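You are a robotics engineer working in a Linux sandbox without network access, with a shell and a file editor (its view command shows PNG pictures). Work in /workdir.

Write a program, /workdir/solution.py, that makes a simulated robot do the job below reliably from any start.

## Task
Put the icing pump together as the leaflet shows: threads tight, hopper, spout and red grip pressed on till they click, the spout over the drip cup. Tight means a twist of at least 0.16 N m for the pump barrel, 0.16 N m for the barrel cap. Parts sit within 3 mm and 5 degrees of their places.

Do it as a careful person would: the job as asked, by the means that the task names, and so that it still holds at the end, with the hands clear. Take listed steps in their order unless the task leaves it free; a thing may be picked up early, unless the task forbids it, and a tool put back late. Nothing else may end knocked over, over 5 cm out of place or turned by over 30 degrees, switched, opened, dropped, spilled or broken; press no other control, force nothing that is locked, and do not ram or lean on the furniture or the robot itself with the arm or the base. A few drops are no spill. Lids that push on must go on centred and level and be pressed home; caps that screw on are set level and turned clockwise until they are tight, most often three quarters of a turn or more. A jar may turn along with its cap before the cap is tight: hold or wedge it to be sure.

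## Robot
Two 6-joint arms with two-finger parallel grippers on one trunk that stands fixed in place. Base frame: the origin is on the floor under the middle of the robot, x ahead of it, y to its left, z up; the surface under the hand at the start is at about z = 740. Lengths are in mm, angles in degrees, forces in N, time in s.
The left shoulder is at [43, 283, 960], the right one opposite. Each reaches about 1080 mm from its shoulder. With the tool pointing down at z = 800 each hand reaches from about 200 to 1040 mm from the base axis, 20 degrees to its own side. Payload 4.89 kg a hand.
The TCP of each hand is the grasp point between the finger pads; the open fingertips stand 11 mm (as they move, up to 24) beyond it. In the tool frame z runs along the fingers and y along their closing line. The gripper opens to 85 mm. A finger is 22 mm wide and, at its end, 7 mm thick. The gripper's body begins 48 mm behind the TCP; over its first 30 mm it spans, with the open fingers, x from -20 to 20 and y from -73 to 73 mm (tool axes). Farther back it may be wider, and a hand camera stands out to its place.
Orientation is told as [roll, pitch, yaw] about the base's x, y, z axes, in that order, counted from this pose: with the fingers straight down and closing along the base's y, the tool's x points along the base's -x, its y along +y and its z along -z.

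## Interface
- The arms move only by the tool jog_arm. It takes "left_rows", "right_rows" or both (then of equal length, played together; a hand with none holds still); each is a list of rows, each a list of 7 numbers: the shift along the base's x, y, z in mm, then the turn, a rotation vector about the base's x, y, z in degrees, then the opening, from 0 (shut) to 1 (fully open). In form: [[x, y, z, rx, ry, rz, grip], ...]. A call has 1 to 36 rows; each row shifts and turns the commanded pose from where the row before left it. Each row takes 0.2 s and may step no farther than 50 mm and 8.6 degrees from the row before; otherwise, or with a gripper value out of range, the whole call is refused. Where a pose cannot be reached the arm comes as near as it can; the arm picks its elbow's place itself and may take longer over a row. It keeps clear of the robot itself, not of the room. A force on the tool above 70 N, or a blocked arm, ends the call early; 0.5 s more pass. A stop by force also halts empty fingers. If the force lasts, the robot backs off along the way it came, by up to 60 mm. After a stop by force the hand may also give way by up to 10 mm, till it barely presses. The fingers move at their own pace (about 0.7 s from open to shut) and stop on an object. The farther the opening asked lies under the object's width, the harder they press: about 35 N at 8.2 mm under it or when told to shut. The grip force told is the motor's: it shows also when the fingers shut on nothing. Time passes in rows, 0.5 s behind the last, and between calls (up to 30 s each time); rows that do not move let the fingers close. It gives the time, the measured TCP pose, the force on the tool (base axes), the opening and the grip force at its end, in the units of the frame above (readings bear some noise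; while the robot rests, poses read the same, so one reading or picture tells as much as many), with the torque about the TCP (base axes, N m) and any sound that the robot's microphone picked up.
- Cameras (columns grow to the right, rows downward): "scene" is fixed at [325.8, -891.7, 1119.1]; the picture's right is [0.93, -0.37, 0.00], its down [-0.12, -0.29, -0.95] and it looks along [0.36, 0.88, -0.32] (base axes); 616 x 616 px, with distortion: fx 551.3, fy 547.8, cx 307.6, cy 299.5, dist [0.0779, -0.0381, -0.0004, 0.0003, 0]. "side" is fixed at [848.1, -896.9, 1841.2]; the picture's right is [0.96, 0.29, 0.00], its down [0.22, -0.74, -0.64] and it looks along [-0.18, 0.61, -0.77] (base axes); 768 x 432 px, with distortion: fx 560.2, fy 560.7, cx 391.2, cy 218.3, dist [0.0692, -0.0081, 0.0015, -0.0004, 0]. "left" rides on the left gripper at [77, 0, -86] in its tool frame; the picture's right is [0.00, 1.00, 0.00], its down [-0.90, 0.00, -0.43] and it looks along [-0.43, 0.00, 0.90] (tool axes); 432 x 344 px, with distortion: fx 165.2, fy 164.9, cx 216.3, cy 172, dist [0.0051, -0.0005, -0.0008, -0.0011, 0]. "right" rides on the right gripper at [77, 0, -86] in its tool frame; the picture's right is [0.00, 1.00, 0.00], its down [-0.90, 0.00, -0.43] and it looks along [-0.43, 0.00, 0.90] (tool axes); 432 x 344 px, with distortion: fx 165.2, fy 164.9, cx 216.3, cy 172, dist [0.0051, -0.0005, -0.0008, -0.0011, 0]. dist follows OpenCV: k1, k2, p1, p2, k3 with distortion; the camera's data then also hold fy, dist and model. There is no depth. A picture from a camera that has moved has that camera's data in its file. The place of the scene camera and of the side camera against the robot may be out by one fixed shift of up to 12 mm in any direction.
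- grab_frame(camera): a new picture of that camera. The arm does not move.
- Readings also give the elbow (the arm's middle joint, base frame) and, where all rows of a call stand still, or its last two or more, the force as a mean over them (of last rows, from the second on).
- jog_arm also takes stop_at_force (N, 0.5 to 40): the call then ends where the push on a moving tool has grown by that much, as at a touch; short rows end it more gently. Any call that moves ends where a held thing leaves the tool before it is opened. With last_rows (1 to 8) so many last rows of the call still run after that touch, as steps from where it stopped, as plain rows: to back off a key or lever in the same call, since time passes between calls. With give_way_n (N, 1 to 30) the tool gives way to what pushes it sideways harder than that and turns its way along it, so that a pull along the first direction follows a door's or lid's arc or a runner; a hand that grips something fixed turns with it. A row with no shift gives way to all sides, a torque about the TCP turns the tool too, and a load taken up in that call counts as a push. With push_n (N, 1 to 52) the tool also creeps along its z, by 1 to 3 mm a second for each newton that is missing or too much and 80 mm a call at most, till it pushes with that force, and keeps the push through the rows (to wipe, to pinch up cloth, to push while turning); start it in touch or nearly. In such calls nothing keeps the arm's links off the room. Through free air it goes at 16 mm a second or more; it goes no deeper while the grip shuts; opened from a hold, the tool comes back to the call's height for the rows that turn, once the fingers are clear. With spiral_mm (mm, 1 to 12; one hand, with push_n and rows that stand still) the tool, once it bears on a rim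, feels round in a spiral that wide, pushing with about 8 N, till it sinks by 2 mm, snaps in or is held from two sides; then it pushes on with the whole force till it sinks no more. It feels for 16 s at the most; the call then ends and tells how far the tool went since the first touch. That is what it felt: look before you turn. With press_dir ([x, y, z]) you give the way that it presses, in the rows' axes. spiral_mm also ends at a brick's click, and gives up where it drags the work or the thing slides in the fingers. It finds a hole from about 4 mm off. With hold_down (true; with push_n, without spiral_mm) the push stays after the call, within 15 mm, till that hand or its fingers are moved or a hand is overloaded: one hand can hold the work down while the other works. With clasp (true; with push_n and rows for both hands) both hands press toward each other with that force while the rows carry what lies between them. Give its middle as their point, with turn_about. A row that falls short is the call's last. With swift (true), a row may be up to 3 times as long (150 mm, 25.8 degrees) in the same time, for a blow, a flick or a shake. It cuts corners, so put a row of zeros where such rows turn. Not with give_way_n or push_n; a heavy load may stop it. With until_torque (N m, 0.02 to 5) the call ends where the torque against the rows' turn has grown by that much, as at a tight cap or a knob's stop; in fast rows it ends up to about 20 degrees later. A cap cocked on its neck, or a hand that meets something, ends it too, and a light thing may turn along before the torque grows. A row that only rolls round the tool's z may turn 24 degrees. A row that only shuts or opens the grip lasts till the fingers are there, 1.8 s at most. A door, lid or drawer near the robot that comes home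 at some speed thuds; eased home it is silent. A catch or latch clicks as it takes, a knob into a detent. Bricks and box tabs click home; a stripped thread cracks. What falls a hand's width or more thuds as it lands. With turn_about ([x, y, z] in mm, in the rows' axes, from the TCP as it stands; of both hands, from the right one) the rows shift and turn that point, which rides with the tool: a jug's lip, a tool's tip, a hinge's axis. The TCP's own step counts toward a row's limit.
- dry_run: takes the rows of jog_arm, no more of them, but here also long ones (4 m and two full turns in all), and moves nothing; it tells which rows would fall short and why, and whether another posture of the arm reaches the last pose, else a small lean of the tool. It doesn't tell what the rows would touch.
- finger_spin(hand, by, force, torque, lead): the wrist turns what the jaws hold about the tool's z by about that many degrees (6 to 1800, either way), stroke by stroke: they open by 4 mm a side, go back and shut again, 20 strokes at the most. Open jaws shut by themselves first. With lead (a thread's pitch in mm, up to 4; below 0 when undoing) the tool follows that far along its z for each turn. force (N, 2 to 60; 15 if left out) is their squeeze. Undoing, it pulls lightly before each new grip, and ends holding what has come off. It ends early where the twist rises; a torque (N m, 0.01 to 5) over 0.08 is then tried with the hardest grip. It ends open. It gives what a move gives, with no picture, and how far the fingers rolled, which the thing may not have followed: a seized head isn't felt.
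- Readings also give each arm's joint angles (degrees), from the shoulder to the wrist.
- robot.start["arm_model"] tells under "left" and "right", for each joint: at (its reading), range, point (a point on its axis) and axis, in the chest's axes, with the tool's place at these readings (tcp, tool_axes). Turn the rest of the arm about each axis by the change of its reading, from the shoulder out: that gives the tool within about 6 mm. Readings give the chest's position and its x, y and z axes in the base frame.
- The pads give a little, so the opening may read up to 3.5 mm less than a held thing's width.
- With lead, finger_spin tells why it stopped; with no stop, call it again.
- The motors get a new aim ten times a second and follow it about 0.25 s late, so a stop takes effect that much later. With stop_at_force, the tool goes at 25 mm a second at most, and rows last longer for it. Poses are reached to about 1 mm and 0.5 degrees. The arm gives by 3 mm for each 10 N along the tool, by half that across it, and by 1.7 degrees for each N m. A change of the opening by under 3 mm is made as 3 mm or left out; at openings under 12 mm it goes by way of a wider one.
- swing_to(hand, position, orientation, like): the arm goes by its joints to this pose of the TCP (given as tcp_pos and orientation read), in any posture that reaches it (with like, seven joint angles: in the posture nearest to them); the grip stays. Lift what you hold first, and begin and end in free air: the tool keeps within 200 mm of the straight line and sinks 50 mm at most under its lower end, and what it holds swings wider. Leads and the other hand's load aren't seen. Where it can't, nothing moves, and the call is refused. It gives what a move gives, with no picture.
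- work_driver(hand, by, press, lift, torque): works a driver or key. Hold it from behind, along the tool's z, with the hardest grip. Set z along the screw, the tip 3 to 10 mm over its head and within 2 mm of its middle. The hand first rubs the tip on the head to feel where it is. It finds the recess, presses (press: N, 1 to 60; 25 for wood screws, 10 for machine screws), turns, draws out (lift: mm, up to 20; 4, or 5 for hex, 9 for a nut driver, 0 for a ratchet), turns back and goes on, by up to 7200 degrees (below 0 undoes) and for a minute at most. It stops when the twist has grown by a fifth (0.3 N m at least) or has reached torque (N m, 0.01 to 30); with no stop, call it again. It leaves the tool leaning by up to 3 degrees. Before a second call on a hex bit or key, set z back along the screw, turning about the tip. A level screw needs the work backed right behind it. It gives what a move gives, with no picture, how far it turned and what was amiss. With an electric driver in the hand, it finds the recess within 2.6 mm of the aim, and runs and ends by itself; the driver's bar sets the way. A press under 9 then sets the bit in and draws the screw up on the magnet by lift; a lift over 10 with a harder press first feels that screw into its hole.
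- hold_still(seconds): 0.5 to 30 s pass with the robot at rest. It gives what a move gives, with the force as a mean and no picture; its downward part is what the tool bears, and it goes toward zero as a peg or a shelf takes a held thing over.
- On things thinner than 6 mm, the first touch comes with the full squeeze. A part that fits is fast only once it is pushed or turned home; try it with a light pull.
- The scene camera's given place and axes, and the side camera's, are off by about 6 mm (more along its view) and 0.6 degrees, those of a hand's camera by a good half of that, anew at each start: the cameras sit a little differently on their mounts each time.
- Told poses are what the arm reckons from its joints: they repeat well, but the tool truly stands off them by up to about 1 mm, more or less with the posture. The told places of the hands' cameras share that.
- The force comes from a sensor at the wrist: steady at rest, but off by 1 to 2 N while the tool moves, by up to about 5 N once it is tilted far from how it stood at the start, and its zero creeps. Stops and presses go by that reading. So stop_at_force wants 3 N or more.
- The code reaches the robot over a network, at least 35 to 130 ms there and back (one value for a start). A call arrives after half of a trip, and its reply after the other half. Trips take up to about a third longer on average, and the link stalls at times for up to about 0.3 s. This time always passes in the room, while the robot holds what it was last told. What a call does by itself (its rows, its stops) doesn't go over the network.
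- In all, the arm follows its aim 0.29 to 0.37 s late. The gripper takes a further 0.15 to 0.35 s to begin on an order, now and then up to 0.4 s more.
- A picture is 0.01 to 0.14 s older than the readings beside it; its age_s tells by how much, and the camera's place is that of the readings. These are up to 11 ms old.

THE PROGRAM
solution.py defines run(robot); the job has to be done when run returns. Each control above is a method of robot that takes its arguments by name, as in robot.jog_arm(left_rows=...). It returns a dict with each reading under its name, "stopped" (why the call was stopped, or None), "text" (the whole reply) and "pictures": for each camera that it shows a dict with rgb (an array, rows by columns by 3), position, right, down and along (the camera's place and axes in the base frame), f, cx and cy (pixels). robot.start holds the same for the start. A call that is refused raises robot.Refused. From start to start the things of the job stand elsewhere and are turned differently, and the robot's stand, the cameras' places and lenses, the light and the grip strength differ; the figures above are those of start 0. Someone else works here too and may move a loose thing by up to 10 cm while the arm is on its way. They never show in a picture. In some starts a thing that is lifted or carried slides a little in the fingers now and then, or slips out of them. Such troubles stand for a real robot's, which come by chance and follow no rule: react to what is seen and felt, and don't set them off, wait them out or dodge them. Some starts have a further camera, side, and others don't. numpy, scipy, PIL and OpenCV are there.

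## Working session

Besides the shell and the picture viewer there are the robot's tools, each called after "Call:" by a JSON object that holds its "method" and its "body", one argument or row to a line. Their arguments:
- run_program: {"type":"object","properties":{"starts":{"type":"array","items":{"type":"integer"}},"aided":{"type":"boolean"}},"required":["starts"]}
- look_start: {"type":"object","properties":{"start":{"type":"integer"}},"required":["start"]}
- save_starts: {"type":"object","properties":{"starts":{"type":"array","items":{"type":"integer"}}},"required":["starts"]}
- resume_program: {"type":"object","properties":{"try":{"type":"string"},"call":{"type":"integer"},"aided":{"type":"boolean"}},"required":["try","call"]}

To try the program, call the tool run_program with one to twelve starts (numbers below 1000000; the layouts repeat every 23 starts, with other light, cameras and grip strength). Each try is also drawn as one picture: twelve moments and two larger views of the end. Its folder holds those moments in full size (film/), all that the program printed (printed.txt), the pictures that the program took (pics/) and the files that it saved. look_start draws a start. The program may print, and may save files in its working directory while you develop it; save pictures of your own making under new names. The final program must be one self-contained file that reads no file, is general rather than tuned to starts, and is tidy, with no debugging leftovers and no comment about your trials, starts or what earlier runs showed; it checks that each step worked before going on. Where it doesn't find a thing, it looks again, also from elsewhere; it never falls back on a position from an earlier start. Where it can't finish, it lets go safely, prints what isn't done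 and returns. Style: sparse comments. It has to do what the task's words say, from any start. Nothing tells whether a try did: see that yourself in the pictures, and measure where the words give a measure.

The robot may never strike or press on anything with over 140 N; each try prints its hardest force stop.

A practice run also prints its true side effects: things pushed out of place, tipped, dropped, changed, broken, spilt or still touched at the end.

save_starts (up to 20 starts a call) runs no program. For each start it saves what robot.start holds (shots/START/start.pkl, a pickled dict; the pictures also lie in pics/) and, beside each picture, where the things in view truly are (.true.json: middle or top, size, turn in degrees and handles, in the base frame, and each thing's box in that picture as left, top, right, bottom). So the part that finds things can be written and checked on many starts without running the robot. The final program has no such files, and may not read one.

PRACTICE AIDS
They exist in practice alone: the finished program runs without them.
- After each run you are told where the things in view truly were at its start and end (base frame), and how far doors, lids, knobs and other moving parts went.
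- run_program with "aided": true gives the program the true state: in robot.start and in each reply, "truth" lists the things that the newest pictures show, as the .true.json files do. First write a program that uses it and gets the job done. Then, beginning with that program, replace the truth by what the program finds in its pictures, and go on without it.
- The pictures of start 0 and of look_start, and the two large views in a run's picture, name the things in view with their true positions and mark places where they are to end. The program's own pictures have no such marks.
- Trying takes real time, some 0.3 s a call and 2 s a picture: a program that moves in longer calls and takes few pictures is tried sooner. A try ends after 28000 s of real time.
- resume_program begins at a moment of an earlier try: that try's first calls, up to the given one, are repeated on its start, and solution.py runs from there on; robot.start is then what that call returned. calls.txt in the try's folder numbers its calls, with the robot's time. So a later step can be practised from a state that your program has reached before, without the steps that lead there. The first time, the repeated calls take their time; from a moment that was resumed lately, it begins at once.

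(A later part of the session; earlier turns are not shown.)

```bash
cd /workdir; cat dev/m5_job.py
```

```text
# ---------------------------------------------------------------- finding things

FLAT = (9, 9, 0.01, 0.01, 0.01, 5)
SEARCH_ORDER = ("ring", "collar", "outlet valve", "grip", "inlet valve", "cap",
                "lid", "hopper", "cup", "piston", "barrel", "spout")


class Bench:
    """Both hands, and where the things on the table are."""

    def __init__(self, robot):
        self.rig, self.rng = Rig(robot), np.random.default_rng(0)
        self.hands = [Hand(self.rig, side) for side in ("right", "left")]
        self.base, self.leaflet, self.parts = make_base(), make_leaflet(), make_parts()
        self.boards = [make_board("barrel board", (72, 100), 12.5, 32), make_board("hopper board", (-58, 75), 16.5, 22)]
        self.floor = Floor([self.base, *self.boards])
        self.fitted, self.base_seen_by = {}, None

    def things(self, *but):
        but += tuple(hand.held for hand in self.hands)
        return [t for t in (self.base, self.leaflet, *self.boards, *self.parts.values()) if t.pose is not None and t not in but]

    def room(self, *but):
        return Room(self.things(*but), self.floor, np.inf if self.leaflet.pose is None else self.leaflet.pose[0, 3] + 100)

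    def park(self, hand):
        T = pose([450, hand.sign * 550, 1050], DOWN)
        if norm(hand.aim[:3, 3] - T[:3, 3]) > 20:
            hand.travel(T, self.room())

    def other(self, hand):
        return self.hands[hand is self.hands[0]]

    def look_from(self, hand, poses):
        """A view from each of these poses, or from above it where something is in the way."""
        self.park(self.other(hand))
        room, views = self.room(), []
        if not hand.held and hand.opening < 85:
            hand.open(85)
        for T in poses:
            higher = np.array([shifted(T, Z * rise) for rise in range(0, 120, 20)])
            _, slack, gap = room.arm(hand.chain, higher, np.vstack([BODY, finger_balls(85)]))
            for T in higher[(slack > 2) & (gap > 25)][:1]:
                hand.travel(T, room)
                views.append(hand.view())
        return views

    def sweep(self, hand, shift=(0, 0)):
        """Views of this hand's half of the table."""
        stops = [(590, y, -90) for y in (40, 200, 360, 520)] + [(810, y, 90) for y in (550, 390, 230, 70)]
        poses = [pose([x + shift[0], hand.sign * (y + shift[1]), 925], turn(Z * hand.sign * yaw) @ DOWN) for x, y, yaw in stops]
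        return self.look_from(hand, poses)

    def sweep_far(self, hand):
        x = min(self.leaflet.pose[0, 3] - 80, 890)
        return self.look_from(hand, [pose([x, hand.sign * y, 915], DOWN) for y in (130, 310, 490)])

    def inspect(self, hand, point, *but):
        self.park(self.other(hand))
        return self.look_from(hand, view_poses(hand, self.room(*but), point))

    def spots(self, low, high, step=4, off=()):
        """Places on the floor, other than those that the things in off stand on."""
        spots = grid(np.arange(low[0], high[0], step), np.arange(low[1], high[1], step), [TABLE])
        for thing in off:
            sides = ConvexHull(apply(thing.pose, thing.shape.hull)[:, :2]).equations
            spots = spots[(spots[:, :2] @ sides[:, :2].T + sides[:, 2]).max(1) > 0]
        spots[:, 2] = self.floor(spots)
        return spots

    def find_flat(self, thing, sight, low, high):
        """Finds the base, a board or the leaflet, which all stand level on the table."""
        spots = grid(np.arange(low[0], high[0], 6), np.arange(low[1], high[1], 6), [TABLE])
        support, T, _ = sight.search(thing, spots, Floor([]), self.rng, keep=3)[0]
        dbg("flat", thing, T, support)
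        if support < 0.2:
            raise Trouble(f"the {thing.name} is not to be seen")
        return sight.fit(thing, pose([*T[:2, 3], TABLE], turn(Z * heading(T[:3, 0]))), FLAT)

    def place_leaflet(self, sight):
        """Tries the leaflet all along its foot, since the lines printed on it look like its ends."""
        T = sight.fit(self.leaflet, self.leaflet.pose, FLAT, slide=6)
        T = max((T @ pose(X * by) for by in range(-360, 361, 3)), key=lambda T: sight.support(self.leaflet, T))
        self.leaflet.pose = sight.fit(self.leaflet, T, FLAT)
        dbg("leaflet", self.leaflet, self.leaflet.pose, sight.support(self.leaflet, self.leaflet.pose))

    def place_boards(self, views):
        sight = Sight(views, [self.base])
        for board, (low, high) in zip(self.boards, ((-580, 30), (70, 620))):
            board.pose = self.find_flat(board, sight, (500, low), (920, high))

    def survey(self, shift):
        """Finds everything, and sets each camera right against the base."""
        views = {hand: self.sweep(hand, shift) for hand in self.hands}
        for hand in self.hands:
            hand.camera.balance(views[hand])
        everywhere = Sight(sum(views.values(), []))
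        self.base.pose = self.find_flat(self.base, everywhere, (420, -300), (880, 350))
        self.leaflet.pose = self.find_flat(self.leaflet, everywhere, (860, -250), (1130, 280))
        for hand in self.hands[::-1]:
            ahead, middle = heading(self.base.middle - hand.chain.points[0]), self.base.middle
            ways = ((150, 0), (75, 20), (0, 0), (-75, 20), (-150, 10))
            views[hand] += self.sweep_far(hand)
            views[hand] += self.look_from(hand, [view_pose(middle, ahead + hand.sign * yaw, 200, lean) for yaw, lean in ways])
            sight = Sight([v for v in views[hand] if norm(v.eye - self.base.pose[:3, 3]) < 380])
            T = sight.fit(self.base, self.base.pose, FLAT, (3, 3), slide=12, camera=hand.camera)
            self.base.pose = sight.fit(self.base, T, FLAT, (3, 3, 2, 2, 1.5, 1.5, 1.5), slide=4, camera=hand.camera)
            self.base_seen_by = hand
            dbg("calibrated", self.base, self.base.pose, sight.support(self.base, self.base.pose), hand.camera.error[:3, 3], turn_of(hand.camera.error[:3, :3]))
        views = sum(views.values(), [])
        self.place_leaflet(Sight([v for v in views if v.eye[0] > 700], [self.base]))
        self.place_boards(views)
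        for part in map(self.parts.get, SEARCH_ORDER):
            part.support, part.pose = self.guesses(part, views)[0]

    def guesses(self, part, views, on_base=False):
        """Where the part may be on the whole table, or else on the base: supports and poses, the best first."""
        if on_base:
            sight = self.sight(views, self.base)
            spots = self.spots(self.base.middle - 150, self.base.middle + 150, off=self.fitted)
        else:
            sight = Sight(views, [t for t in self.things(part, self.leaflet, *self.boards) if t.support > 0.35])
            spots = self.spots((self.leaflet.middle[0] - 650, -700), (1060, 700), off=[self.leaflet, self.base])
        fits = sight.search(part, spots, self.floor, self.rng)
        dbg("guess", part, fits[0][1], [round(f[0], 2) for f in fits])
        places = np.array([apply(T, part.shape.centre) for _, T, _ in fits])
        return [fit[:2] for i, fit in enumerate(fits) if (norm(places[:i] - places[i]) > 40).all()]

    def sight(self, views, thing):
        others = self.things(thing, self.leaflet, *self.boards)
        return Sight(views, covers=[t for t in others if norm(t.middle - thing.middle) < 110 + t.shape.radius])

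    def track(self, part, views, thorough=True, doubt=1.0):
        """Updates the part's pose from close views, if it is found within a hand's breadth of where it was."""
        sight, middle = self.sight(views, part), part.middle
        fits = [sight.settle(part, part.pose, self.floor, slide=3)]
        if thorough or fits[0][0] < part.sure:
            if self.floor(middle[None])[0] > TABLE + 12:
                perches = middle + grid(*[np.arange(-24, 25, 4)] * 2, np.arange(-24, 49, 4))
                perched = sight.search(part, perches, NoFloor(), self.rng, keep=3)
                fits += [(0.8 * support, T, False) for support, T, _ in perched]
            spots = self.spots(middle - 130, middle + 130, off=self.things(part, self.base, *self.boards))
            fits += sight.search(part, spots, self.floor, self.rng, keep=4)
            best = sight.best(part, fits)[1]
            fits.append(sight.settle(part, best @ pose(part.shape.centre, DOWN) @ pose(-part.shape.centre), self.floor))
        support, T, flat = sight.best(part, fits)
        dbg("track" if thorough else "neighbour", part, T, [round(f[0], 2) for f in fits], flat)
        if support < part.sure * doubt:
            return False
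        part.pose = T @ pose(2 * part.shape.centre, DOWN) if part.reversible and T[2, 2] < 0 else T
        part.support, part.flat = support, flat
        return True

    def locate(self, hand, part, doubt=1.0):
        """Measures the part from close by, and checks on its neighbours. Gives the views, or None if it is gone."""
        for _ in range(3):
            middle = part.middle
            views = self.inspect(hand, middle, part)
            if not views or not self.track(part, views, doubt=doubt):
                return None
            if norm(part.middle - middle) < 30:
                for other in self.parts.values():
                    seen = sum(v.at(v.free(), v.project(other.middle)) for v in views)
                    if other is not part and other not in self.fitted and norm(other.middle - middle) < 170 and seen > 1:
                        self.track(other, views, thorough=False)
                return views

    def hunt(self, part, doubt):
        """Looks over the whole table for a part that is not where it was."""
        last, views = part.pose, []
        for hand in self.hands:
            views += self.sweep(hand, self.rng.uniform((-70, -30), (0, 30))) + self.sweep_far(hand)
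        self.place_boards(views)
        for _, T in self.guesses(part, views)[:3] + self.guesses(part, views, on_base=True)[:1]:
            part.pose = T
            if self.locate(self.nearest(part), part, doubt):
                return
        part.pose = last
        raise Trouble(f"the {part.name} is not to be seen")

    def nearest(self, part):
        return min(self.hands, key=lambda hand: hand.distance(part.middle))

    def put_base(self, T):
        self.base.pose = T
        for part, on_base in self.fitted.items():
            part.pose = T @ on_base

    def locate_base(self, hand):
        """Measures the base with this hand's own camera, since the two arms differ a little."""
        for _ in range(3):
            middle = self.base.middle
            sight = self.sight(self.inspect(hand, middle + Z * 10, self.base), self.base)
            T = sight.fit(self.base, self.base.pose, FLAT, (3, 2, 1.5, 1.5), slide=3)
            dbg("base", self.base, T, sight.support(self.base, T), (T - self.base.pose)[:2, 3])
            if sight.support(self.base, T) < 0.35:
                T = self.find_flat(self.base, sight, middle - 140, middle + 140)
            self.put_base(T)
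            self.base_seen_by = hand
            if norm(self.base.middle - middle) < 10:
                return

    def base_is_steady(self, view):
        sight = self.sight([view], self.base)
        T = sight.fit(self.base, self.base.pose, FLAT, (3, 2, 1.5, 1.5), slide=3)
        dbg("hover base", self.base, T, sight.support(self.base, T), (T - self.base.pose)[:2, 3], self.base.moved(self.base.pose, T))
        return self.base.moved(self.base.pose, T) < 2.5 and sight.support(self.base, T) > 0.2

    def check_hold(self, hand, view):
        """Sees whether the held part has slid down or swung round between the fingers, and allows for it."""
        view.held = []
        part, sight, tool, T = hand.held, Sight([view]), hand.pose, hand.pose @ hand.hold
        down, pads = unit(-tool[2, :3] * [1, 0, 1]), tool @ pose(Z * (fingertip(hand.width) - 10))
        moves = grid(np.arange(-60, 61, 5), np.arange(-4, 28, 1.5))
        poses = pads @ np.array([pose(rot=turn(Y * swung)) @ pose(down * slid) for swung, slid in moves]) @ inverse(pads) @ T
        rot, middle = poses[:, :3, :3], carry(poses, part.shape.centre[None])[:, 0]
        order = np.argsort(-sight.rate(part, rot, middle) / (1 + (moves[:, 0] / 100) ** 2))
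        fits = [sight.fit(part, U, (1, 0.05, 6, 0.05, 2, 0.05), (3, 2, 1.5, 1.5), axes=tool[:3, :3] @ swing(Z, down))
                for U in [T, *poses[order[distinct(rot[order], middle[order], part, 4, 4)]]]]
        merit, U = max(((sight.support(part, U) / (1 + min(part.moved(T, U) / 25, 1)), U) for U in fits), key=lambda f: f[0])
        dbg("in hand", part, U, sight.support(part, T), merit, (U - T)[:3, 3] @ tool[:3, :3], turn_of(U[:3, :3] @ T[:3, :3].T) @ tool[:3, :3], part.moved(T, U))
        if part.moved(T, U) > 1.5 and merit > max(0.1, 1.25 * sight.support(part, T)):
            hand.hold = inverse(tool) @ U
            dbg("SLID")


# ---------------------------------------------------------------- the job

TWIST = 0.3
PRESSES = {"grip": (30, 0), "hopper": (88, 75)}  # the height of the face to press on, and the fingers' opening


class Job(Bench):
    def on_seat(self, part, height):
        seat = SEATS[part.name]
        return self.base.pose @ pose([seat.x, seat.y, height])

    def seat_poses(self, part, height):
        return np.array([self.on_seat(part, height) @ spin(yaw) for yaw in (range(0, 360, 15) if part.round else [0])])

    def fitter(self, part):
        """Of the hands that can reach the part's seat, the one that suits best."""
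        seat, hold, room = SEATS[part.name], HOLDS[part.name][0], self.room(part)
        seats = self.seat_poses(part, seat.rest)
        tools = [spin(side) @ from_above(hold, seat.tips + 2) for side in hold.sides or [0]]

        def cost(hand):
            strain = min(best_place(hand, room, seats, tool, hold.width + 10, lift=seat.lift)[0] for tool in tools)
            return min(strain, 100) * 15 + hand.distance(part.middle) - 100 * (hand is self.base_seen_by)
        return min(self.hands, key=cost)

    def work_spots(self, hands, part):
        """Level places well inside the table's edges, in easy reach and with room for the part, and their costs."""
        reach = part.shape.radius + 12
        (x, right), (_, left) = (board.middle[:2] for board in self.boards)
        spots = self.spots((max(440, x - 280), right - 70), (821, left + 70), 20)
        spots = spots[(np.max([hand.distance(spots) for hand in hands], 0) < 760) & (spots[:, 2] < TABLE + 12)]
        spots = spots[(self.floor(spots[:, None] + circle(reach, 0, 8)) == spots[:, 2:]).all(1)]
        points = self.room(part).points
        free = cKDTree(points[points[:, 2] > TABLE + 12, :2]).query(spots[:, :2])[0] - reach
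        costs = short_of(free, 90) / 8 + norm(spots - part.middle) / 120 + short_of(spots[:, 0], 480) / 30
        taken = []
        for i in np.argsort(costs):
            if free[i] > 15 and len(taken) < 10 and (norm(spots[taken] - spots[i]) > 55).all():
                taken.append(i)
        return spots[taken], costs[taken]

    def resting_places(self, hand, fitter, part, room, lying=False):
        """A function that gives the poses in which the part can be put down in a given rest, and their costs."""
        spots, costs = self.work_spots((hand, fitter), part)
        stands = np.array([pose(spot) @ spin(yaw) for spot in spots for yaw in range(0, 360, 30)]).reshape(-1, 4, 4)
        costs = np.repeat(costs, 12)

        def places(rest):
            goals = stands @ pose(-apply(rest, part.shape.centre) * [1, 1, 0]) @ rest
            if not lying:
                return goals, costs
            top_end = pose(part.shape.centre + Z * 20, turn(np.cross(Z, rest[2, :3]) * 45) @ DOWN)
            strain = np.min([room.strain(hand.chain, goals @ top_end @ spin(a)) for a in range(0, 360, 45)], 0)
            return goals, costs + np.minimum(30, strain)
        return places

    def plan(self, hand, fitter, part):
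        """A grasp that takes the part to its seat; else one that stands it up; else one that lays it down more handily."""
        seat, room = SEATS[part.name], self.room(part)
        seats = self.seat_poses(part, seat.rest)
        return (hand is fitter and plan_grasp(hand, part, room, None, lambda _: (seats, 0), seat.lift)
                or plan_grasp(hand, part, room, part.standing, self.resting_places(hand, fitter, part, room))
                or plan_grasp(hand, part, room, part.lying, self.resting_places(hand, fitter, part, room, lying=True)))

    def pick(self, hand, part, grasp, views, trusting):
        hand.open(grasp.opening)
        hand.travel(backed(part.pose @ grasp.tool, 50), self.room())
        view = hand.view()
        sight = self.sight([view], part)
        T = sight.fit(part, part.pose, FLAT if part.flat else (3, 3, 0.5, 1, 1, 2), (3, 2, 1.5, 1.5), slide=2)
        moved = norm(apply(T, part.shape.centre) - part.middle)
        dbg("pre-grasp", part, T, sight.support(part, T), (T - part.pose)[:3, 3])
        if moved < 3 and sight.support(part, T) > 0.12:
            sight = self.sight(views + [view], part)
            part.pose = blend(part.pose, T, 0.5) if part.flat else sight.fit(part, part.pose, reaches=(1.5, 1.5))
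        elif not trusting:
            raise Trouble("it has moved")
        T = part.pose @ grasp.tool
        if hand.feel(backed(T, 12), 6, step=5) or hand.feel(T, 6):
            if norm(hand.pose[:3, 3] - T[:3, 3]) > 2.5:
                raise Trouble("the fingers met something")
            hand.go(backed(hand.aim, 1.5))
        hand.open(grasp.hold.squeeze)
        dbg("gripped", hand.width, hand.rig.now[hand.side + "_grip_force"])
        if not max(grasp.hold.width - 3.5, grasp.hold.squeeze + 1.5, 2) < hand.width < grasp.hold.width + 4.5:
            hand.open(max(grasp.opening, hand.width + 8))
            raise Trouble("the grip missed")
        off = inverse(hand.pose) @ T
        hand.held, hand.gripped = part, hand.width
        hand.hold = pose(off[:3, 3] * [1, 0, 1], turn(turn_of(off[:3, :3]) * Y)) @ inverse(grasp.tool)
        if hand.feel(shifted(hand.aim, Z * 10), 14, step=4):
            hand.let_go(grasp.opening)
            raise Trouble("it is stuck")

    def set_down(self, hand, goal):
        """Carries the held part over its goal, turns it up only there, and puts it down."""
        shape, room = hand.held.shape, self.room()
        via = goal @ pose(shape.centre, swing((hand.pose @ hand.hold)[2, :3], goal[2, :3])) @ pose(-shape.centre)
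        via = shifted(via, Z * (SKIM - self.floor.gap(apply(via, shape.hull)))) @ inverse(hand.hold)
        hand.travel(shifted(goal @ inverse(hand.hold), Z * 12), room, via)
        self.check_hold(hand, hand.view())
        T = goal @ inverse(hand.hold)
        if angle(T[:3, 2], hand.aim[:3, 2]) > 8:
            hand.travel(shifted(T, Z * 12), room)
        hand.feel(shifted(T, -Z * 5), step=1.5)
        dbg("set down", hand.held, hand.pose @ hand.hold, (hand.pose - T)[:3, 3])
        hand.let_go(hand.gripped + 11)

    def fetch(self, fitter, part, attempt):
        """Takes the part so that it can be fitted, regripping it if need be. Gives its turn on the seat."""
        doubt, unable = max(0.7, 0.85 ** (attempt // 2)), None
        for _ in range(6):
            handy = fitter.distance(part.middle) < (800 if tilt_of(part.pose) < 30 else 700)
            hand = self.other(unable) if unable else fitter if handy else self.nearest(part)
            if hand is fitter and self.base_seen_by is not hand:
                self.locate_base(hand)
            middle, views = part.middle, self.locate(hand, part, doubt)
            if not views:
                self.hunt(part, doubt)
                continue
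            grasp = self.plan(hand, fitter, part)
            dbg("plan", hand.side, grasp and (round(grasp.cost, 1), grasp.hold, grasp.opening, grasp.seats, angle(grasp.tool[:3, 2], -Z), tilt_of(part.pose @ grasp.tool), grasp.goal[:3, 3], tilt_of(grasp.goal)))
            if unable and not grasp:
                self.hunt(part, doubt)
            unable = not (grasp or unable) and hand
            if not grasp:
                continue
            self.pick(hand, part, grasp, views, trusting=attempt > 1 and norm(part.middle - middle) < 1.5)
            if grasp.seats:
                return heading((inverse(self.base.pose) @ grasp.goal)[:3, 0])
            self.set_down(hand, grasp.goal)
        raise Trouble("there is no way to take it")

    def insert(self, hand, part, yaw):
        """Lowers the held part on to its seat, feeling round for it if it does not go in."""
        seat = SEATS[part.name]

        def tool(height):
            return self.on_seat(part, height) @ spin(yaw) @ inverse(hand.hold)

        def left():
            return (hand.pose @ hand.hold)[2, 3] - TABLE - seat.rest

        for attempt in range(3):
            hand.travel(tool(seat.rest + seat.lift), self.room())
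            view = hand.view()
            if not self.base_is_steady(view):
                self.locate_base(hand)
                hand.travel(tool(seat.rest + seat.lift), self.room())
                view = hand.view()
            self.check_hold(hand, view)
            if angle(hand.hold[:3, 2], -Z) > 8:
                raise Trouble("it has swung round in the fingers")
            hand.go(tool(seat.clear + 7), step=6)
            hand.feel(tool(seat.rest - 4))
            dbg("down", left(), (inverse(tool(seat.rest) @ hand.hold) @ hand.pose @ hand.hold)[:2, 3])
            if left() > 2.2:
                hand.play([], 3, push_n=8, spiral_mm=4, press_dir=[0, 0, -1])
                hand.play([shifted(hand.aim, Z * 3)])
                hand.feel(shifted(hand.aim, -Z * (left() + 4)))
                dbg("SPIRAL", left(), (inverse(tool(seat.rest) @ hand.hold) @ hand.pose @ hand.hold)[:2, 3])
            if left() < (3 if attempt else 2.2):
                return
            hand.go(shifted(hand.aim, Z * (seat.lift - left())), step=6)
        raise Trouble("it does not go on")

    def come_over(self, hand, part, tool, opening):
        """Brings the empty hand just over a tool pose on the seated part's axis, and gives that pose."""
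        part.pose = self.on_seat(part, SEATS[part.name].rest)
        seats = self.seat_poses(part, SEATS[part.name].rest)
        goal = best_place(hand, self.room(part), seats, tool, opening, angle((seats @ tool)[:, :3, 0], hand.aim[:3, 0]) / 60)[1]
        if goal is None:
            raise Trouble("there is no room for the hand")
        hand.travel(backed(goal @ tool, 45), self.room())
        hand.open(opening)
        return goal @ tool

    def twist(self, hand, part, by, torque):
        """Turns the part from a fresh grip on its axis. Gives how far, and whether the twist stopped it."""
        hold = HOLDS[part.name][0]
        T = self.come_over(hand, part, from_above(hold, SEATS[part.name].tips), hold.width + 12)
        if hand.feel(T, 6, step=5):
            raise Trouble("the fingers met something")
        rolled, tight = 0, False
        for _ in range(3 if by > 0 else 1):
            if not tight:
                reply = hand.spin(by, torque)
                rolled, tight = rolled + abs(reply["fingers rolled"]), "twist" in (reply["stopped"] or "")
                dbg("spun", reply["stopped"], rolled, hand.pose[2, 3] - T[2, 3], hand.width)
        hand.let_go(hold.width + 12)
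        return rolled, tight

    def screw(self, hand, part):
        """Screws the part down until it is tight. If it gets tight without being home, it is undone again."""
        seat = SEATS[part.name]
        rolled, tight = self.twist(hand, part, 1500, TWIST)
        if not tight:
            raise Trouble("the thread did not take")
        if abs(rolled / 360 * PITCH - (seat.rest - seat.home)) > 1.2 and not self.sits(hand, part):
            self.twist(hand, part, -min(rolled + 200, 1500), 2 * TWIST)
            raise Trouble("it is cocked on its thread")

    def push(self, hand, snaps):
        for force in (24, 32, 40):
            if self.rig.snaps == snaps:
                hand.play([], 7, push_n=force, press_dir=[0, 0, -1])
                dbg("pushed", force, self.rig.snaps, hand.pose[2, 3], hand.width)
        if self.rig.snaps == snaps:
            raise Trouble("it did not click")

    def press(self, hand, part, snaps):
        """Presses the part home with the fingertips, straight along its axis."""
        height, opening = PRESSES[part.name]
        T = self.come_over(hand, part, pose(Z * (height + fingertip(opening)), DOWN), opening)
        hand.feel(backed(T, 6), step=5) or hand.feel(backed(T, -4))
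        dbg("touch", (hand.pose - T)[:3, 3])
        if abs(hand.pose[2, 3] - T[2, 3]) > 3.5:
            raise Trouble("it is not where it should be pressed")
        self.push(hand, snaps)
        hand.go(backed(hand.aim, 40), step=12)

    def sits(self, hand, part, loosely=False):
        """Whether the part is seen in its place: from where the hand is, or else from all round."""
        seat = SEATS[part.name]
        play = (seat.rest - seat.home) / 2 * loosely
        home = part.pose = self.on_seat(part, seat.home + play)
        for again in (False, True)[loosely:]:
            sight = self.sight(self.inspect(hand, part.middle, part) if again else [hand.view()], part)
            T = sight.fit(part, home, (3, 3, 3, 4, 4, 5) if again else (0.5, 0.5, 3, 1, 1, 5), (3, 2, 1.5, 1.5), slide=3)
            off = norm(np.maximum(abs(apply(T, part.shape.centre) - part.middle) - Z * play, 0))
            lean = max(tilt_of(T), angle(T[:3, 0], home[:3, 0]) * (not part.round))
            dbg("sits", part, T, again, sight.support(part, T), (inverse(home) @ T)[:3, 3], off, lean)
            if sight.support(part, T) > (0.8 if loosely else 0.5) * part.sure and off < 2.5 and lean < 4.5:
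                return True
        return False

    def stayed_on(self, hand, part):
        """After trouble: whether the part is on its seat. If it is not, it will be looked for below where it was."""
        if norm((part.pose - self.on_seat(part, 0))[:2, 3]) < 12:
            return self.sits(hand, part, loosely=True)
        part.pose = shifted(part.pose, -Z * max(0, self.floor.gap(apply(part.pose, part.shape.hull))))
        return False

    def fit(self, part, attempt, snaps):
        seat, hand = SEATS[part.name], self.fitter(part)
        pushed_in_hand = seat.fixing == "press" and part.name not in PRESSES
        if not (attempt and self.stayed_on(hand, part)) or pushed_in_hand and self.rig.snaps == snaps:
            self.insert(hand, part, self.fetch(hand, part, attempt))
            if pushed_in_hand:
                self.push(hand, snaps)
                hand.feel(shifted(hand.aim, Z * 6), 8)
            hand.let_go(hand.gripped + 11)
            if not seat.fixing and not self.sits(hand, part):
                raise Trouble("it is not in its place")
        if seat.fixing == "screw":
            self.screw(hand, part)
        elif part.name in PRESSES and self.rig.snaps == snaps:
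            self.press(hand, part, snaps)
        part.pose = self.on_seat(part, seat.home)
        self.fitted[part] = inverse(self.base.pose) @ part.pose

    def free_hands(self):
        """After trouble: backs off, and stands down whatever is still held."""
        for hand in self.hands:
            with suppress(Trouble):
                if hand.held:
                    hand.go(shifted(hand.aim, Z * 30), step=8)
                    room, part = self.room(), hand.held
                    rest = min([np.eye(4)] + part.lying, key=lambda r: angle(r[2, :3], (hand.pose @ hand.hold)[2, :3]))
                    goals, costs = self.resting_places(hand, hand, part, room)(rest)
                    goal = best_place(hand, room, goals, inverse(hand.hold), hand.gripped + 10, costs)[1]
                    if goal is not None:
                        self.set_down(hand, goal)
            with suppress(Trouble):
                if hand.held:
                    hand.feel(shifted(hand.aim, Z * (TABLE - hand.aim[2, 3])), step=5)
                    hand.let_go(hand.gripped + 11)
                elif hand.pose[2, 3] < SAFE + 80:
                    hand.go(backed(hand.aim, 40), step=10)

    def persist(self, what, step, attempts):
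        for attempt in range(attempts):
            try:
                step(attempt)
                return True
            except Trouble as trouble:
                print(f"{what}: {trouble}")
                self.free_hands()
        return False

    def assemble(self):
        """Fits the parts in order, and gives the names of those that are not done."""
        todo = list(SEATS)
        if self.persist("looking round", lambda attempt: self.survey((-30 * attempt, 25 * attempt)), 3):
            while todo:
                part, snaps = self.parts[todo[0]], self.rig.snaps
                dbg("=====", part.name)
                if not self.persist(part.name, lambda attempt: self.fit(part, attempt, snaps), 8):
                    break
                todo.pop(0)
        for hand in self.hands:
            self.persist("clearing the hands", lambda _: self.park(hand), 2)
        return todo


def run(robot):
    todo = Job(robot).assemble()
    print("Not done: " + ", ".join(todo) if todo else "The pump is assembled.")
```

```bash
cd /workdir; cat dev/m3_things.py; cat dev/tail.py; cat dev/tail_sits.py; cat dev/build.py
```

```text
# ---------------------------------------------------------------- the things of the job

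TABLE = 740.0


class Thing:
    """A thing to be found. ups: the directions in it that can point up at rest; core: points inside it of its colour."""

    def __init__(self, name, shape, colour, core, ups=((0, 0, 1),), yaws=None, tries=60000, sure=0.35, reversible=False):
        self.name, self.shape, self.colour = name, shape, colour
        self.tries, self.sure, self.reversible = tries, sure, reversible
        self.pose, self.support, self.flat = None, 1.0, False
        self.core = np.vstack([circle(r, z, 99) for r, z in core]) if len(core[0]) == 2 else np.array(core, float)
        self.round = yaws is None
        self.telling = 2 if self.round else 1
        self.rests = []
        for up in unit(ups):
            turns = [0] if self.round and abs(up[2]) > 0.99 else range(0, 360, 15) if self.round else yaws
            self.rests.append(turn(np.outer(turns, Z)) @ swing(up, Z))

    @cached_property
    def lying(self):
        """Its poses on its side, on a floor at height 0."""
        rots = [rots[0] @ turn(Z * a) for rots in self.rests if abs(rots[0][2, 2]) < 0.7 for a in (0, 180)[:1 + self.round]]
        return [self.grounded(rot) for rot in rots]

    @cached_property
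    def standing(self):
        """Its upright pose, and those that lean so little that it rights itself when it is let go."""
        skin = self.shape.skin
        weight = skin.mean(0)
        tipping = np.degrees(np.arctan2(norm(skin[skin[:, 2] < 0.5, :2]).max() - norm(weight[:2]), weight[2]))
        return [self.grounded(turn(Y * lean)) for lean in (0, 10, -10, 20, -20, 30, -30) if abs(lean) < 0.6 * tipping]

    def grounded(self, rot):
        return pose(-Z * (self.shape.hull @ rot[2]).min(), rot)

    def moved(self, A, B):
        """The farthest that any of its points goes from the one pose to the other."""
        return norm(apply(B, self.shape.hull) - apply(A, self.shape.hull)).max()

    @property
    def middle(self):
        return apply(self.pose, self.shape.centre)


def turned(name, shape, colour, core, tilts, **more):
    return Thing(name, shape, colour, core, [turn(Y * t) @ Z for t in tilts], **more)


class Floor:
    """The height of what things can rest on: the table, and the flat tops of the things on it."""

    def __init__(self, things):
        self.things = things

    def __call__(self, pts, margin=1.0):
        z = np.full(pts.shape[:-1], TABLE)
        for thing in self.things:
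            if thing.pose is not None:
                xy = apply(inverse(thing.pose), pts)[..., :2]
                for low, high in thing.shape.boxes:
                    over = ((xy > low[:2] - margin) & (xy < high[:2] + margin)).all(-1)
                    z[over] = np.maximum(z[over], TABLE + high[2] + 0.3)
        return z

    def gap(self, pts, margin=0.0):
        return (pts[..., 2] - self(pts, margin)).min(-1)


class NoFloor:
    """For a thing that may be perched on anything."""

    def gap(self, pts):
        return np.zeros(pts.shape[:-2])


def make_base():
    shape = Shape().box([-128.9, -79, 7], [128.9, 79, 15.4], trim=8).box([-110.4, 0, 18.5], [110.4, 60, 48.9])
    shape.lathe([(18, 49.8), (18.1, 73.9), (13.7, 73.9), (13.7, 49.8)], pose([-78, 30, 0]), soft=(3,))
    shape.lathe([(0, 49.9), (15.6, 49.9), (15.7, 59), (0, 59)], pose([10, 30, 0]))
    shape.lathe([(13.1, 49.8), (13.2, 73.1), (8.6, 73.1), (8.6, 49.8)], pose([85, 30, 0]), soft=(3,))
    shape.lathe([(30.3, 18), (30, 23.2), (24.7, 23.2), (24.7, 18)], pose([85, -46, 0]))
    return Thing("base", shape, "maroon", grid(np.linspace(-115, 40, 8), [-65, -40], [15]), yaws=range(0, 360, 4), tries=90000)


def make_board(name, peg, r, top):
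    shape = Shape().box([-129.2, -139.2, 0.5], [129.2, 139.2, 10], trim=4)
    shape.lathe([(0, 10), (r, 10), (r, top), (0, top)], pose([*peg, 0]))
    core = grid([-122, -60, 60, 122], [-132, -60, 60, 132], [10])
    return Thing(name, shape, "slate", core, yaws=range(-134, -44, 4), tries=90000)


def make_leaflet():
    shape, corners = Shape(), [(-210, -96, 0), (210, -96, 0), (210, 92, 263), (-210, 92, 263)]
    shape.lines = list(zip(corners, corners[1:] + corners[:1]))
    sheet = grid(np.linspace(-210, 210, 71), np.linspace(0, 1, 55)) @ [[1, 0, 0], [0, 188, 263]] - [0, 96, 0]
    shape.sheets = [sheet, sheet[::9] * [1, 1, 0]]
    core = grid([-204, 204], [0.05, 0.15, 0.25, 0.35]) @ [[1, 0, 0], [0, 188, 263]] - [0, 96, 0]
    return Thing("leaflet", shape, "white", core, yaws=range(-100, -79, 2), tries=90000)


def make_parts():
    barrel = Shape().lathe([(16.7, 0), (22.4, 0), (22.4, 14.2), (19.9, 14.2), (16.7, 14.2)], soft=(4,))
    barrel.lathe([(19.9, 14), (19.9, 63)], soft=(0, 1), clear=True)
    barrel.lathe([(16.4, 62.7), (19.9, 62.7), (19.9, 75), (16.4, 75)], soft=(0,))
    piston = Shape().lathe([(0, 0), (13.5, 0), (15.2, 2), (15.2, 14.3), (3.85, 14.3), (3.85, 99.5), (0, 99.5)], soft=(2,))
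    cap = Shape().lathe([(4.6, 11.5), (22, 11.5), (22, 0), (24.8, 0), (24.8, 15.9), (4.3, 15.9)])
    collar = Shape().lathe([(4.2, 0), (11.8, 0), (11.8, 13.9), (4.2, 13.9)])
    grip = Shape().lathe([(0, 12), (4.3, 12), (4.3, 0), (11, 0), (11, 11.8), (16.5, 14), (17.8, 16.5),
                          (17.9, 23.3), (16.8, 25.5), (12.2, 29), (0, 30)], soft=(1, 5, 6, 7, 8, 9))
    inlet = Shape().lathe([(0, 0), (10, 0), (11.9, 2), (11.9, 12), (6.5, 13.4), (6, 37.7), (0, 37.7)], soft=(2,))
    outlet = Shape().lathe([(0, 0), (6, 0), (8, 2), (8, 12), (6.2, 13.4), (5.5, 37.7), (0, 37.7)], soft=(2,))
    ring = Shape().lathe([(18.5, 0), (25.9, 0), (25.9, 8.6), (18.5, 8.2)])
    cup = Shape().lathe([(0, 0), (22.8, 0), (24.4, 1.5), (24.6, 30.1), (20.7, 30.1), (21, 3.5), (0, 3.5)], soft=(2,))
    spout = Shape().lathe([(0, 25), (15, 25), (15, 0), (17.9, 0), (17.9, 44), (16.8, 46.3), (5, 52), (0, 52)], soft=(1, 4, 6))
    bend = [(12 * np.cos(t) - 12, 60 + 12 * np.sin(t)) for t in np.radians([0, 30, 60, 90])]
    tube = [(0, y, z) for y, z in [(0, 52)] + bend + [(-76 - y, z) for y, z in bend[::-1]] + [(-76, 44)]]
    for a, b in zip(tube, tube[1:]):
        spout.rod(a, b, 4.9)
    hopper = Shape().lathe([(18, 0), (23.4, 0), (23.5, 23.2), (17.9, 23.1)])
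    hopper.lathe([(22.3, 23.3), (43.4, 50.4), (43.5, 83.4)], soft=(0, 2), clear=True)
    hopper.lathe([(44.5, 83.4), (44.6, 88.2), (40.2, 88.2), (43.5, 83.4)], soft=(0, 3))
    lid = Shape().lathe([(0, 0), (37.5, 0), (39.6, 2), (39.6, 7), (46, 7), (46.2, 10.2), (9, 10.2), (9.8, 30), (0, 30)],
                        soft=(2, 3))
    parts = [
        turned("barrel", barrel, "grey", [(10, 30), (10, 50)], (0, 92, 180), sure=0.25),
        turned("piston", piston, "white", [(11, 7)], (0, 97)),
        turned("cap", cap, "black", [(12, 14), (20, 14)], (0, 90, 180)),
        turned("collar", collar, "yellow", [(9, 4), (9, 10)], (0, 90), tries=15000, reversible=True),
        turned("grip", grip, "red", [(8, 6), (14, 20)], (0, 66, 90, 180), tries=15000),
        turned("inlet valve", inlet, "red", [(8, 7), (3, 28)], (0, 103, 180), tries=15000),
        turned("outlet valve", outlet, "green", [(5, 7), (3, 28)], (0, 96, 180), tries=15000),
        turned("ring", ring, "blue", [(22, 3), (22, 6)], (0, 90), tries=15000, reversible=True),
        turned("cup", cup, "white", [(22, 25), (12, 2)], (0, 90, 180)),
        Thing("spout", spout, "grey", [(10, 15), (10, 35)], [(0, 0, 1), (1, 0.17, 0), (-1, 0.17, 0)],
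              yaws=range(0, 360, 12), tries=90000, sure=0.25),
        turned("hopper", hopper, "grey", [(21, 12)], (0, 68, 180), sure=0.27),
        turned("lid", lid, "white", [(20, 9), (40, 9)], (0, 154), sure=0.25),
    ]
    return {p.name: p for p in parts}


# Where a part is gripped: its width there, from low to high along its axis, how far off the axis, from which sides
# if not from any, and the opening to ask for. The first hold of each part is the one it is fitted with.
Hold = namedtuple("Hold", "width low high offset sides squeeze", defaults=(0, None, 0))
HOLDS = {
    "barrel": [Hold(40, 17, 75)],
    "piston": [Hold(7.8, 17, 99), Hold(30.4, 2, 14)],
    "cap": [Hold(49.6, 0, 16)],
    "collar": [Hold(23.6, 0, 14)],
    "grip": [Hold(35.8, 15, 25), Hold(22, 0, 11)],
    "inlet valve": [Hold(12.7, 15, 38), Hold(23.8, 2, 13)],
    "outlet valve": [Hold(12, 15, 38), Hold(16, 2, 13)],
    "ring": [Hold(51.8, 0, 9, squeeze=47.3)],
    "cup": [Hold(49, 2, 30)],
    "spout": [Hold(10, 55, 75, sides=(90, -90)), Hold(35.8, 0, 44)],
    "hopper": [Hold(4.8, 60, 88, offset=-42), Hold(47, 0, 23)],
    "lid": [Hold(19.6, 13, 30)],
}


class Seat(namedtuple("Seat", "x y clear rest home tips fixing")):
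    """A part's place on the base. Heights of its foot: where it is clear of all below, where it rests loosely and where
    it ends. tips: the height on the part that the fingertips reach down to."""

    @property
    def lift(self):
        return self.clear + 22 - self.rest


SEATS = {  # in the leaflet's order
    "barrel": Seat(10, 30, 60, 56, 50, 50, "screw"),
    "piston": Seat(10, 30, 125, 60, 60, 73, None),
    "cap": Seat(10, 30, 160, 121, 115, 3.5, "screw"),
    "collar": Seat(10, 30, 160, 131, 131, 3, None),
    "grip": Seat(10, 30, 160, 149.3, 148, 10, "press"),
    "inlet valve": Seat(-78, 30, 74, 50, 50, 27, None),
    "outlet valve": Seat(85, 30, 74, 50, 50, 27, None),
    "ring": Seat(-78, 30, 88, 50, 50, 2, None),
    "cup": Seat(85, -46, 24, 18, 18, 14, None),
    "spout": Seat(85, 30, 88, 51.3, 50.3, 54, "press"),
    "hopper": Seat(-78, 30, 88, 60.3, 59, 70, "press"),
    "lid": Seat(-78, 30, 147, 140, 140, 15, None),
}


import pickle, time, traceback
np.set_printoptions(precision=2, suppress=True, linewidth=250)
TN = {'barrel': 'pump barrel', 'cap': 'barrel cap', 'collar': 'stroke collar', 'grip': 'plunger grip', 'ring': 'gasket ring', 'cup': 'drip cup', 'lid': 'hopper lid', 'base': 'pump base', 'leaflet': 'pump leaflet'}
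OUT = open('dbg.txt', 'w') if 'lib_mode' not in globals() else None
DEV = dict(job=None, rng=None, truth={}, calls=0, log=[], pics=0)
_print = print
def print(*a, **k):
    _print(*a, **k)
    if OUT and 'file' not in k: _print(*a, file=OUT, flush=True)
def fmt(a):
    if isinstance(a, (float, np.floating)): return '%.2f' % a
    if isinstance(a, (list, tuple)): return '[' + ' '.join(fmt(b) for b in a) + ']'
    return str(a)
def dbg(tag, *a):
    a = list(a); job = DEV['job']
    if len(a) > 1 and isinstance(a[0], Thing):
        th, T = a[:2]; c = apply(T, [0, -32.5, 39.5] if th.name == 'spout' else th.shape.centre)
        s = '%s %s t%.0f' % (th.name, c.round(1), tilt_of(T)); t = DEV['truth'].get(TN.get(th.name, th.name))
        if t: s += ' {err %s %.0f}' % ((c - t['centre']).round(1), tilt_of(T) - t['tilt'])
        DEV['log'].append(dict(kind='est', tag=tag, name=th.name, T=T, pics=DEV['pics'], truth=t))
        a[:2] = [s]
    print('  [%d p%d %.0fs]' % (DEV['calls'], DEV['pics'], job.rig.now['time_s'] if job else 0), tag, *[fmt(b) for b in a], file=OUT, flush=True)
_call = Rig.call
def call(self, control, **args):
    DEV['calls'] += 1
    r = _call(self, control, **args)
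    for t in r.get('truth') or []: DEV['truth'][t['name']] = t
    if r.get('heard'): dbg('heard', r['heard'])
    if r.get('stopped') and 'changed by as much' not in r['stopped'] and control == 'jog_arm': dbg('stopped', r['stopped'][:150])
    for k in r:
        if 'out of reach' in k: dbg('REACH', k)
    return r
Rig.call = call
def view(self):
    r = self.rig.call("grab_frame", camera=self.side); p = r["pictures"][self.side]; job = DEV['job']; DEV['pics'] += 1
    pic = {k: v for k, v in p.items() if k != 'rgb'}; pic['png'] = cv2.imencode('.png', p['rgb'])[1]
    DEV['log'].append(dict(kind='pic', n=DEV['pics'], call=DEV['calls'], side=self.side, pic=pic, tool=self.pose, width=self.width, held=self.held and self.held.name, hold=self.hold,
                           error=self.camera.error, white=self.camera.white, exposure=self.camera.exposure, poses={t.name: t.pose for t in job.things()}, fitted=[t.name for t in job.fitted], truth=r.get('truth')))
    return View(p, self.camera, self.width, [apply(self.hold, self.held.shape.hull)] if self.held else [])
Hand.view = view
DROPS = {}
_go = Hand.go
def go(self, B, step=25, path=None):
    rng = DEV['rng']
    if self.held and path and DROPS.get(self.held.name, 0) > 0 and rng.random() < 0.8:
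        DROPS[self.held.name] -= 1; k = int(rng.integers(0, max(1, min(len(path) - 3, 22)))); path = path[:k + 4]
        rows = [[*(b[:3, 3] - a[:3, 3]), *turn_of(b[:3, :3] @ a[:3, :3].T), self.opening / 85 if i < k else min(1, (self.gripped + 8) / 85)] for i, (a, b) in enumerate(zip([self.aim] + path, path))]
        self.opening = min(85, self.gripped + 8); self.rig.call('jog_arm', **{self.side + '_rows': np.array(rows).tolist()}); self.aim = self.pose
        dbg('DROP', self.held, self.pose @ self.hold, k)
        self.held.pose, name, self.held = self.pose @ self.hold, self.held.name, None
        raise Trouble(f"the {name} was dropped for the test")
    return _go(self, B, step, path)
Hand.go = go
NEEDS = {'piston': 'barrel', 'cap': 'piston', 'collar': 'cap', 'grip': 'cap', 'ring': 'inlet valve', 'hopper': 'ring', 'lid': 'hopper'}
def stress(self):
    failed = []
    if self.persist("looking round", lambda attempt: self.survey((-30 * attempt, 25 * attempt)), 3):
        for name in SEATS:
            part, snaps = self.parts[name], self.rig.snaps
            dbg("=====", part.name)
            if name in ('piston', 'cap', 'collar', 'grip', 'lid') and NEEDS[name] in failed or not self.persist(name, lambda attempt: self.fit(part, attempt, snaps), 4): failed.append(name)
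    for hand in self.hands: self.persist("clearing the hands", lambda _: self.park(hand), 2)
    return failed
def run(robot):
    DEV['rng'] = np.random.default_rng(int(abs(sum(robot.start['left_tcp_pos'])) * 10))
    if STRESS: DROPS.update({n: 1 for n in SEATS}); Job.assemble = stress
    job = DEV['job'] = Job(robot)
    try:
        todo = job.assemble()
        print("Not done: " + ", ".join(todo) if todo else "The pump is assembled.", 'cpu %.0f' % time.process_time())
    except Exception:
        print(traceback.format_exc())
    pickle.dump(dict(log=DEV['log'], start={k: v for k, v in robot.start.items() if k != 'pictures'}), open('log.pkl', 'wb'))
_fit = Job.fit
def fit(self, part, attempt, snaps):
    _fit(self, part, attempt, snaps)
    T = part.pose; on = self.fitted.pop(part)
    dbg('EXTRA', self.sits(self.base_seen_by, part, loosely=True))
    part.pose = T; self.fitted[part] = on
Job.fit = fit
import sys,re
src=''.join(open(f'/workdir/dev/{m}.py').read() for m in ('m1_geom','m2_vision','m3_things','m4_motion','m5_job'))
if 'final' in sys.argv: src=''.join(l for l in src.splitlines(True) if not l.lstrip().startswith('dbg('))
else: src+='\nSTRESS = %s\n'%('stress' in sys.argv)+open('/workdir/dev/tail.py').read()
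if 'sits' in sys.argv: src+=open('/workdir/dev/tail_sits.py').read()
compile(src,'solution.py','exec')
open('/workdir/solution.py','w').write(src); print(len(src.splitlines()),'lines')
```

```bash
cd /workdir; grep -n -B12 -A14 "heard pop\|pop" runs/034_start594/dbg.txt | cut -c1-220 | head -120
```

```text
198-  [520 p168 1459s] plan left [-10.30 [19.60 13 30 0 None 0] 35.60 True 0.00 172.36 [746.7  106.1  879.97] 0.02]
199-  [523 p169 1467s] pre-grasp lid [586.4 387.4 759.4] t8 {err [-0.6 -0.6 -0.6] -0} 0.63 [ 0.23 -0.14  0.1 ]
200-  [526 p169 1474s] gripped 19.30 40.90
201-  [529 p170 1482s] hover base base [691.8  44.4 780.4] t0 {err [-0.2  0.4  3.4] 0} 0.50 [0.45 0.98] 1.41
202-  [529 p170 1482s] in hand lid [747.3 109.5 918.9] t6 {err [0.3 0.5 2.9] 2} 0.06 0.28 [ 4.26 -0.01  4.54] [ 0.    5.67 -0.  ] 9.89
203-  [529 p170 1482s] SLID
204-  [531 p170 1486s] down 7.21 [-1.34  0.27]
205-  [532 p170 1496s] stopped stopped in row 3 (left hand): it sank and bears again, or is held from two sides; the commanded pose is now the measured one
206-  [534 p170 1498s] SPIRAL 3.92 [-1.28 -0.27]
207-  [537 p171 1502s] hover base base [692.   44.3 780.4] t0 {err [0.  0.3 3.4] 0} 0.49 [0.66 0.87] 1.47
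208-  [537 p171 1502s] in hand lid [745.9 105.7 922.5] t2 {err [-0.1  0.7  1.5] 1} 0.32 0.37 [-0.08 -0.05  1.63] [ 0.01  1.57 -0.  ] 2.93
209-  [539 p171 1506s] down 3.81 [-0.54  0.76]
210:  [540 p171 1523s] heard pop
211-  [542 p171 1526s] SPIRAL 4.11 [1.23 4.72]
212-  [545 p172 1530s] hover base base [691.7  44.3 780.4] t0 {err [-0.3  0.3  3.4] 0} 0.49 [0.36 0.85] 1.00
213-  [545 p172 1530s] in hand lid [746.3 106.3 925.2] t3 {err [0.3 0.3 2.2] 1} 0.29 0.33 [ 0.76 -0.01 -0.9 ] [ 0.    2.95 -0.  ] 3.20
214-  [547 p172 1534s] down 4.11 [-0.78  0.95]
215-  [550 p172 1554s] SPIRAL 1.91 [-1.14  0.64]
216-  [553 p173 1557s] sits lid [746.1 106.2 895.7] t0 {err [-0.9  0.2 -1.3] 0} False 0.52 [ 0.25 -0.61  0.74] 0.97 0.39
217-  [560 p176 1572s] sits lid [746.6 106.  895.9] t0 {err [-0.4 -0.  -1.1] 0} True 0.62 [ 0.18 -0.07  0.91] 0.92 0.20
218-  [560 p176 1572s] EXTRA True
219-The pump is assembled. cpu 193
```

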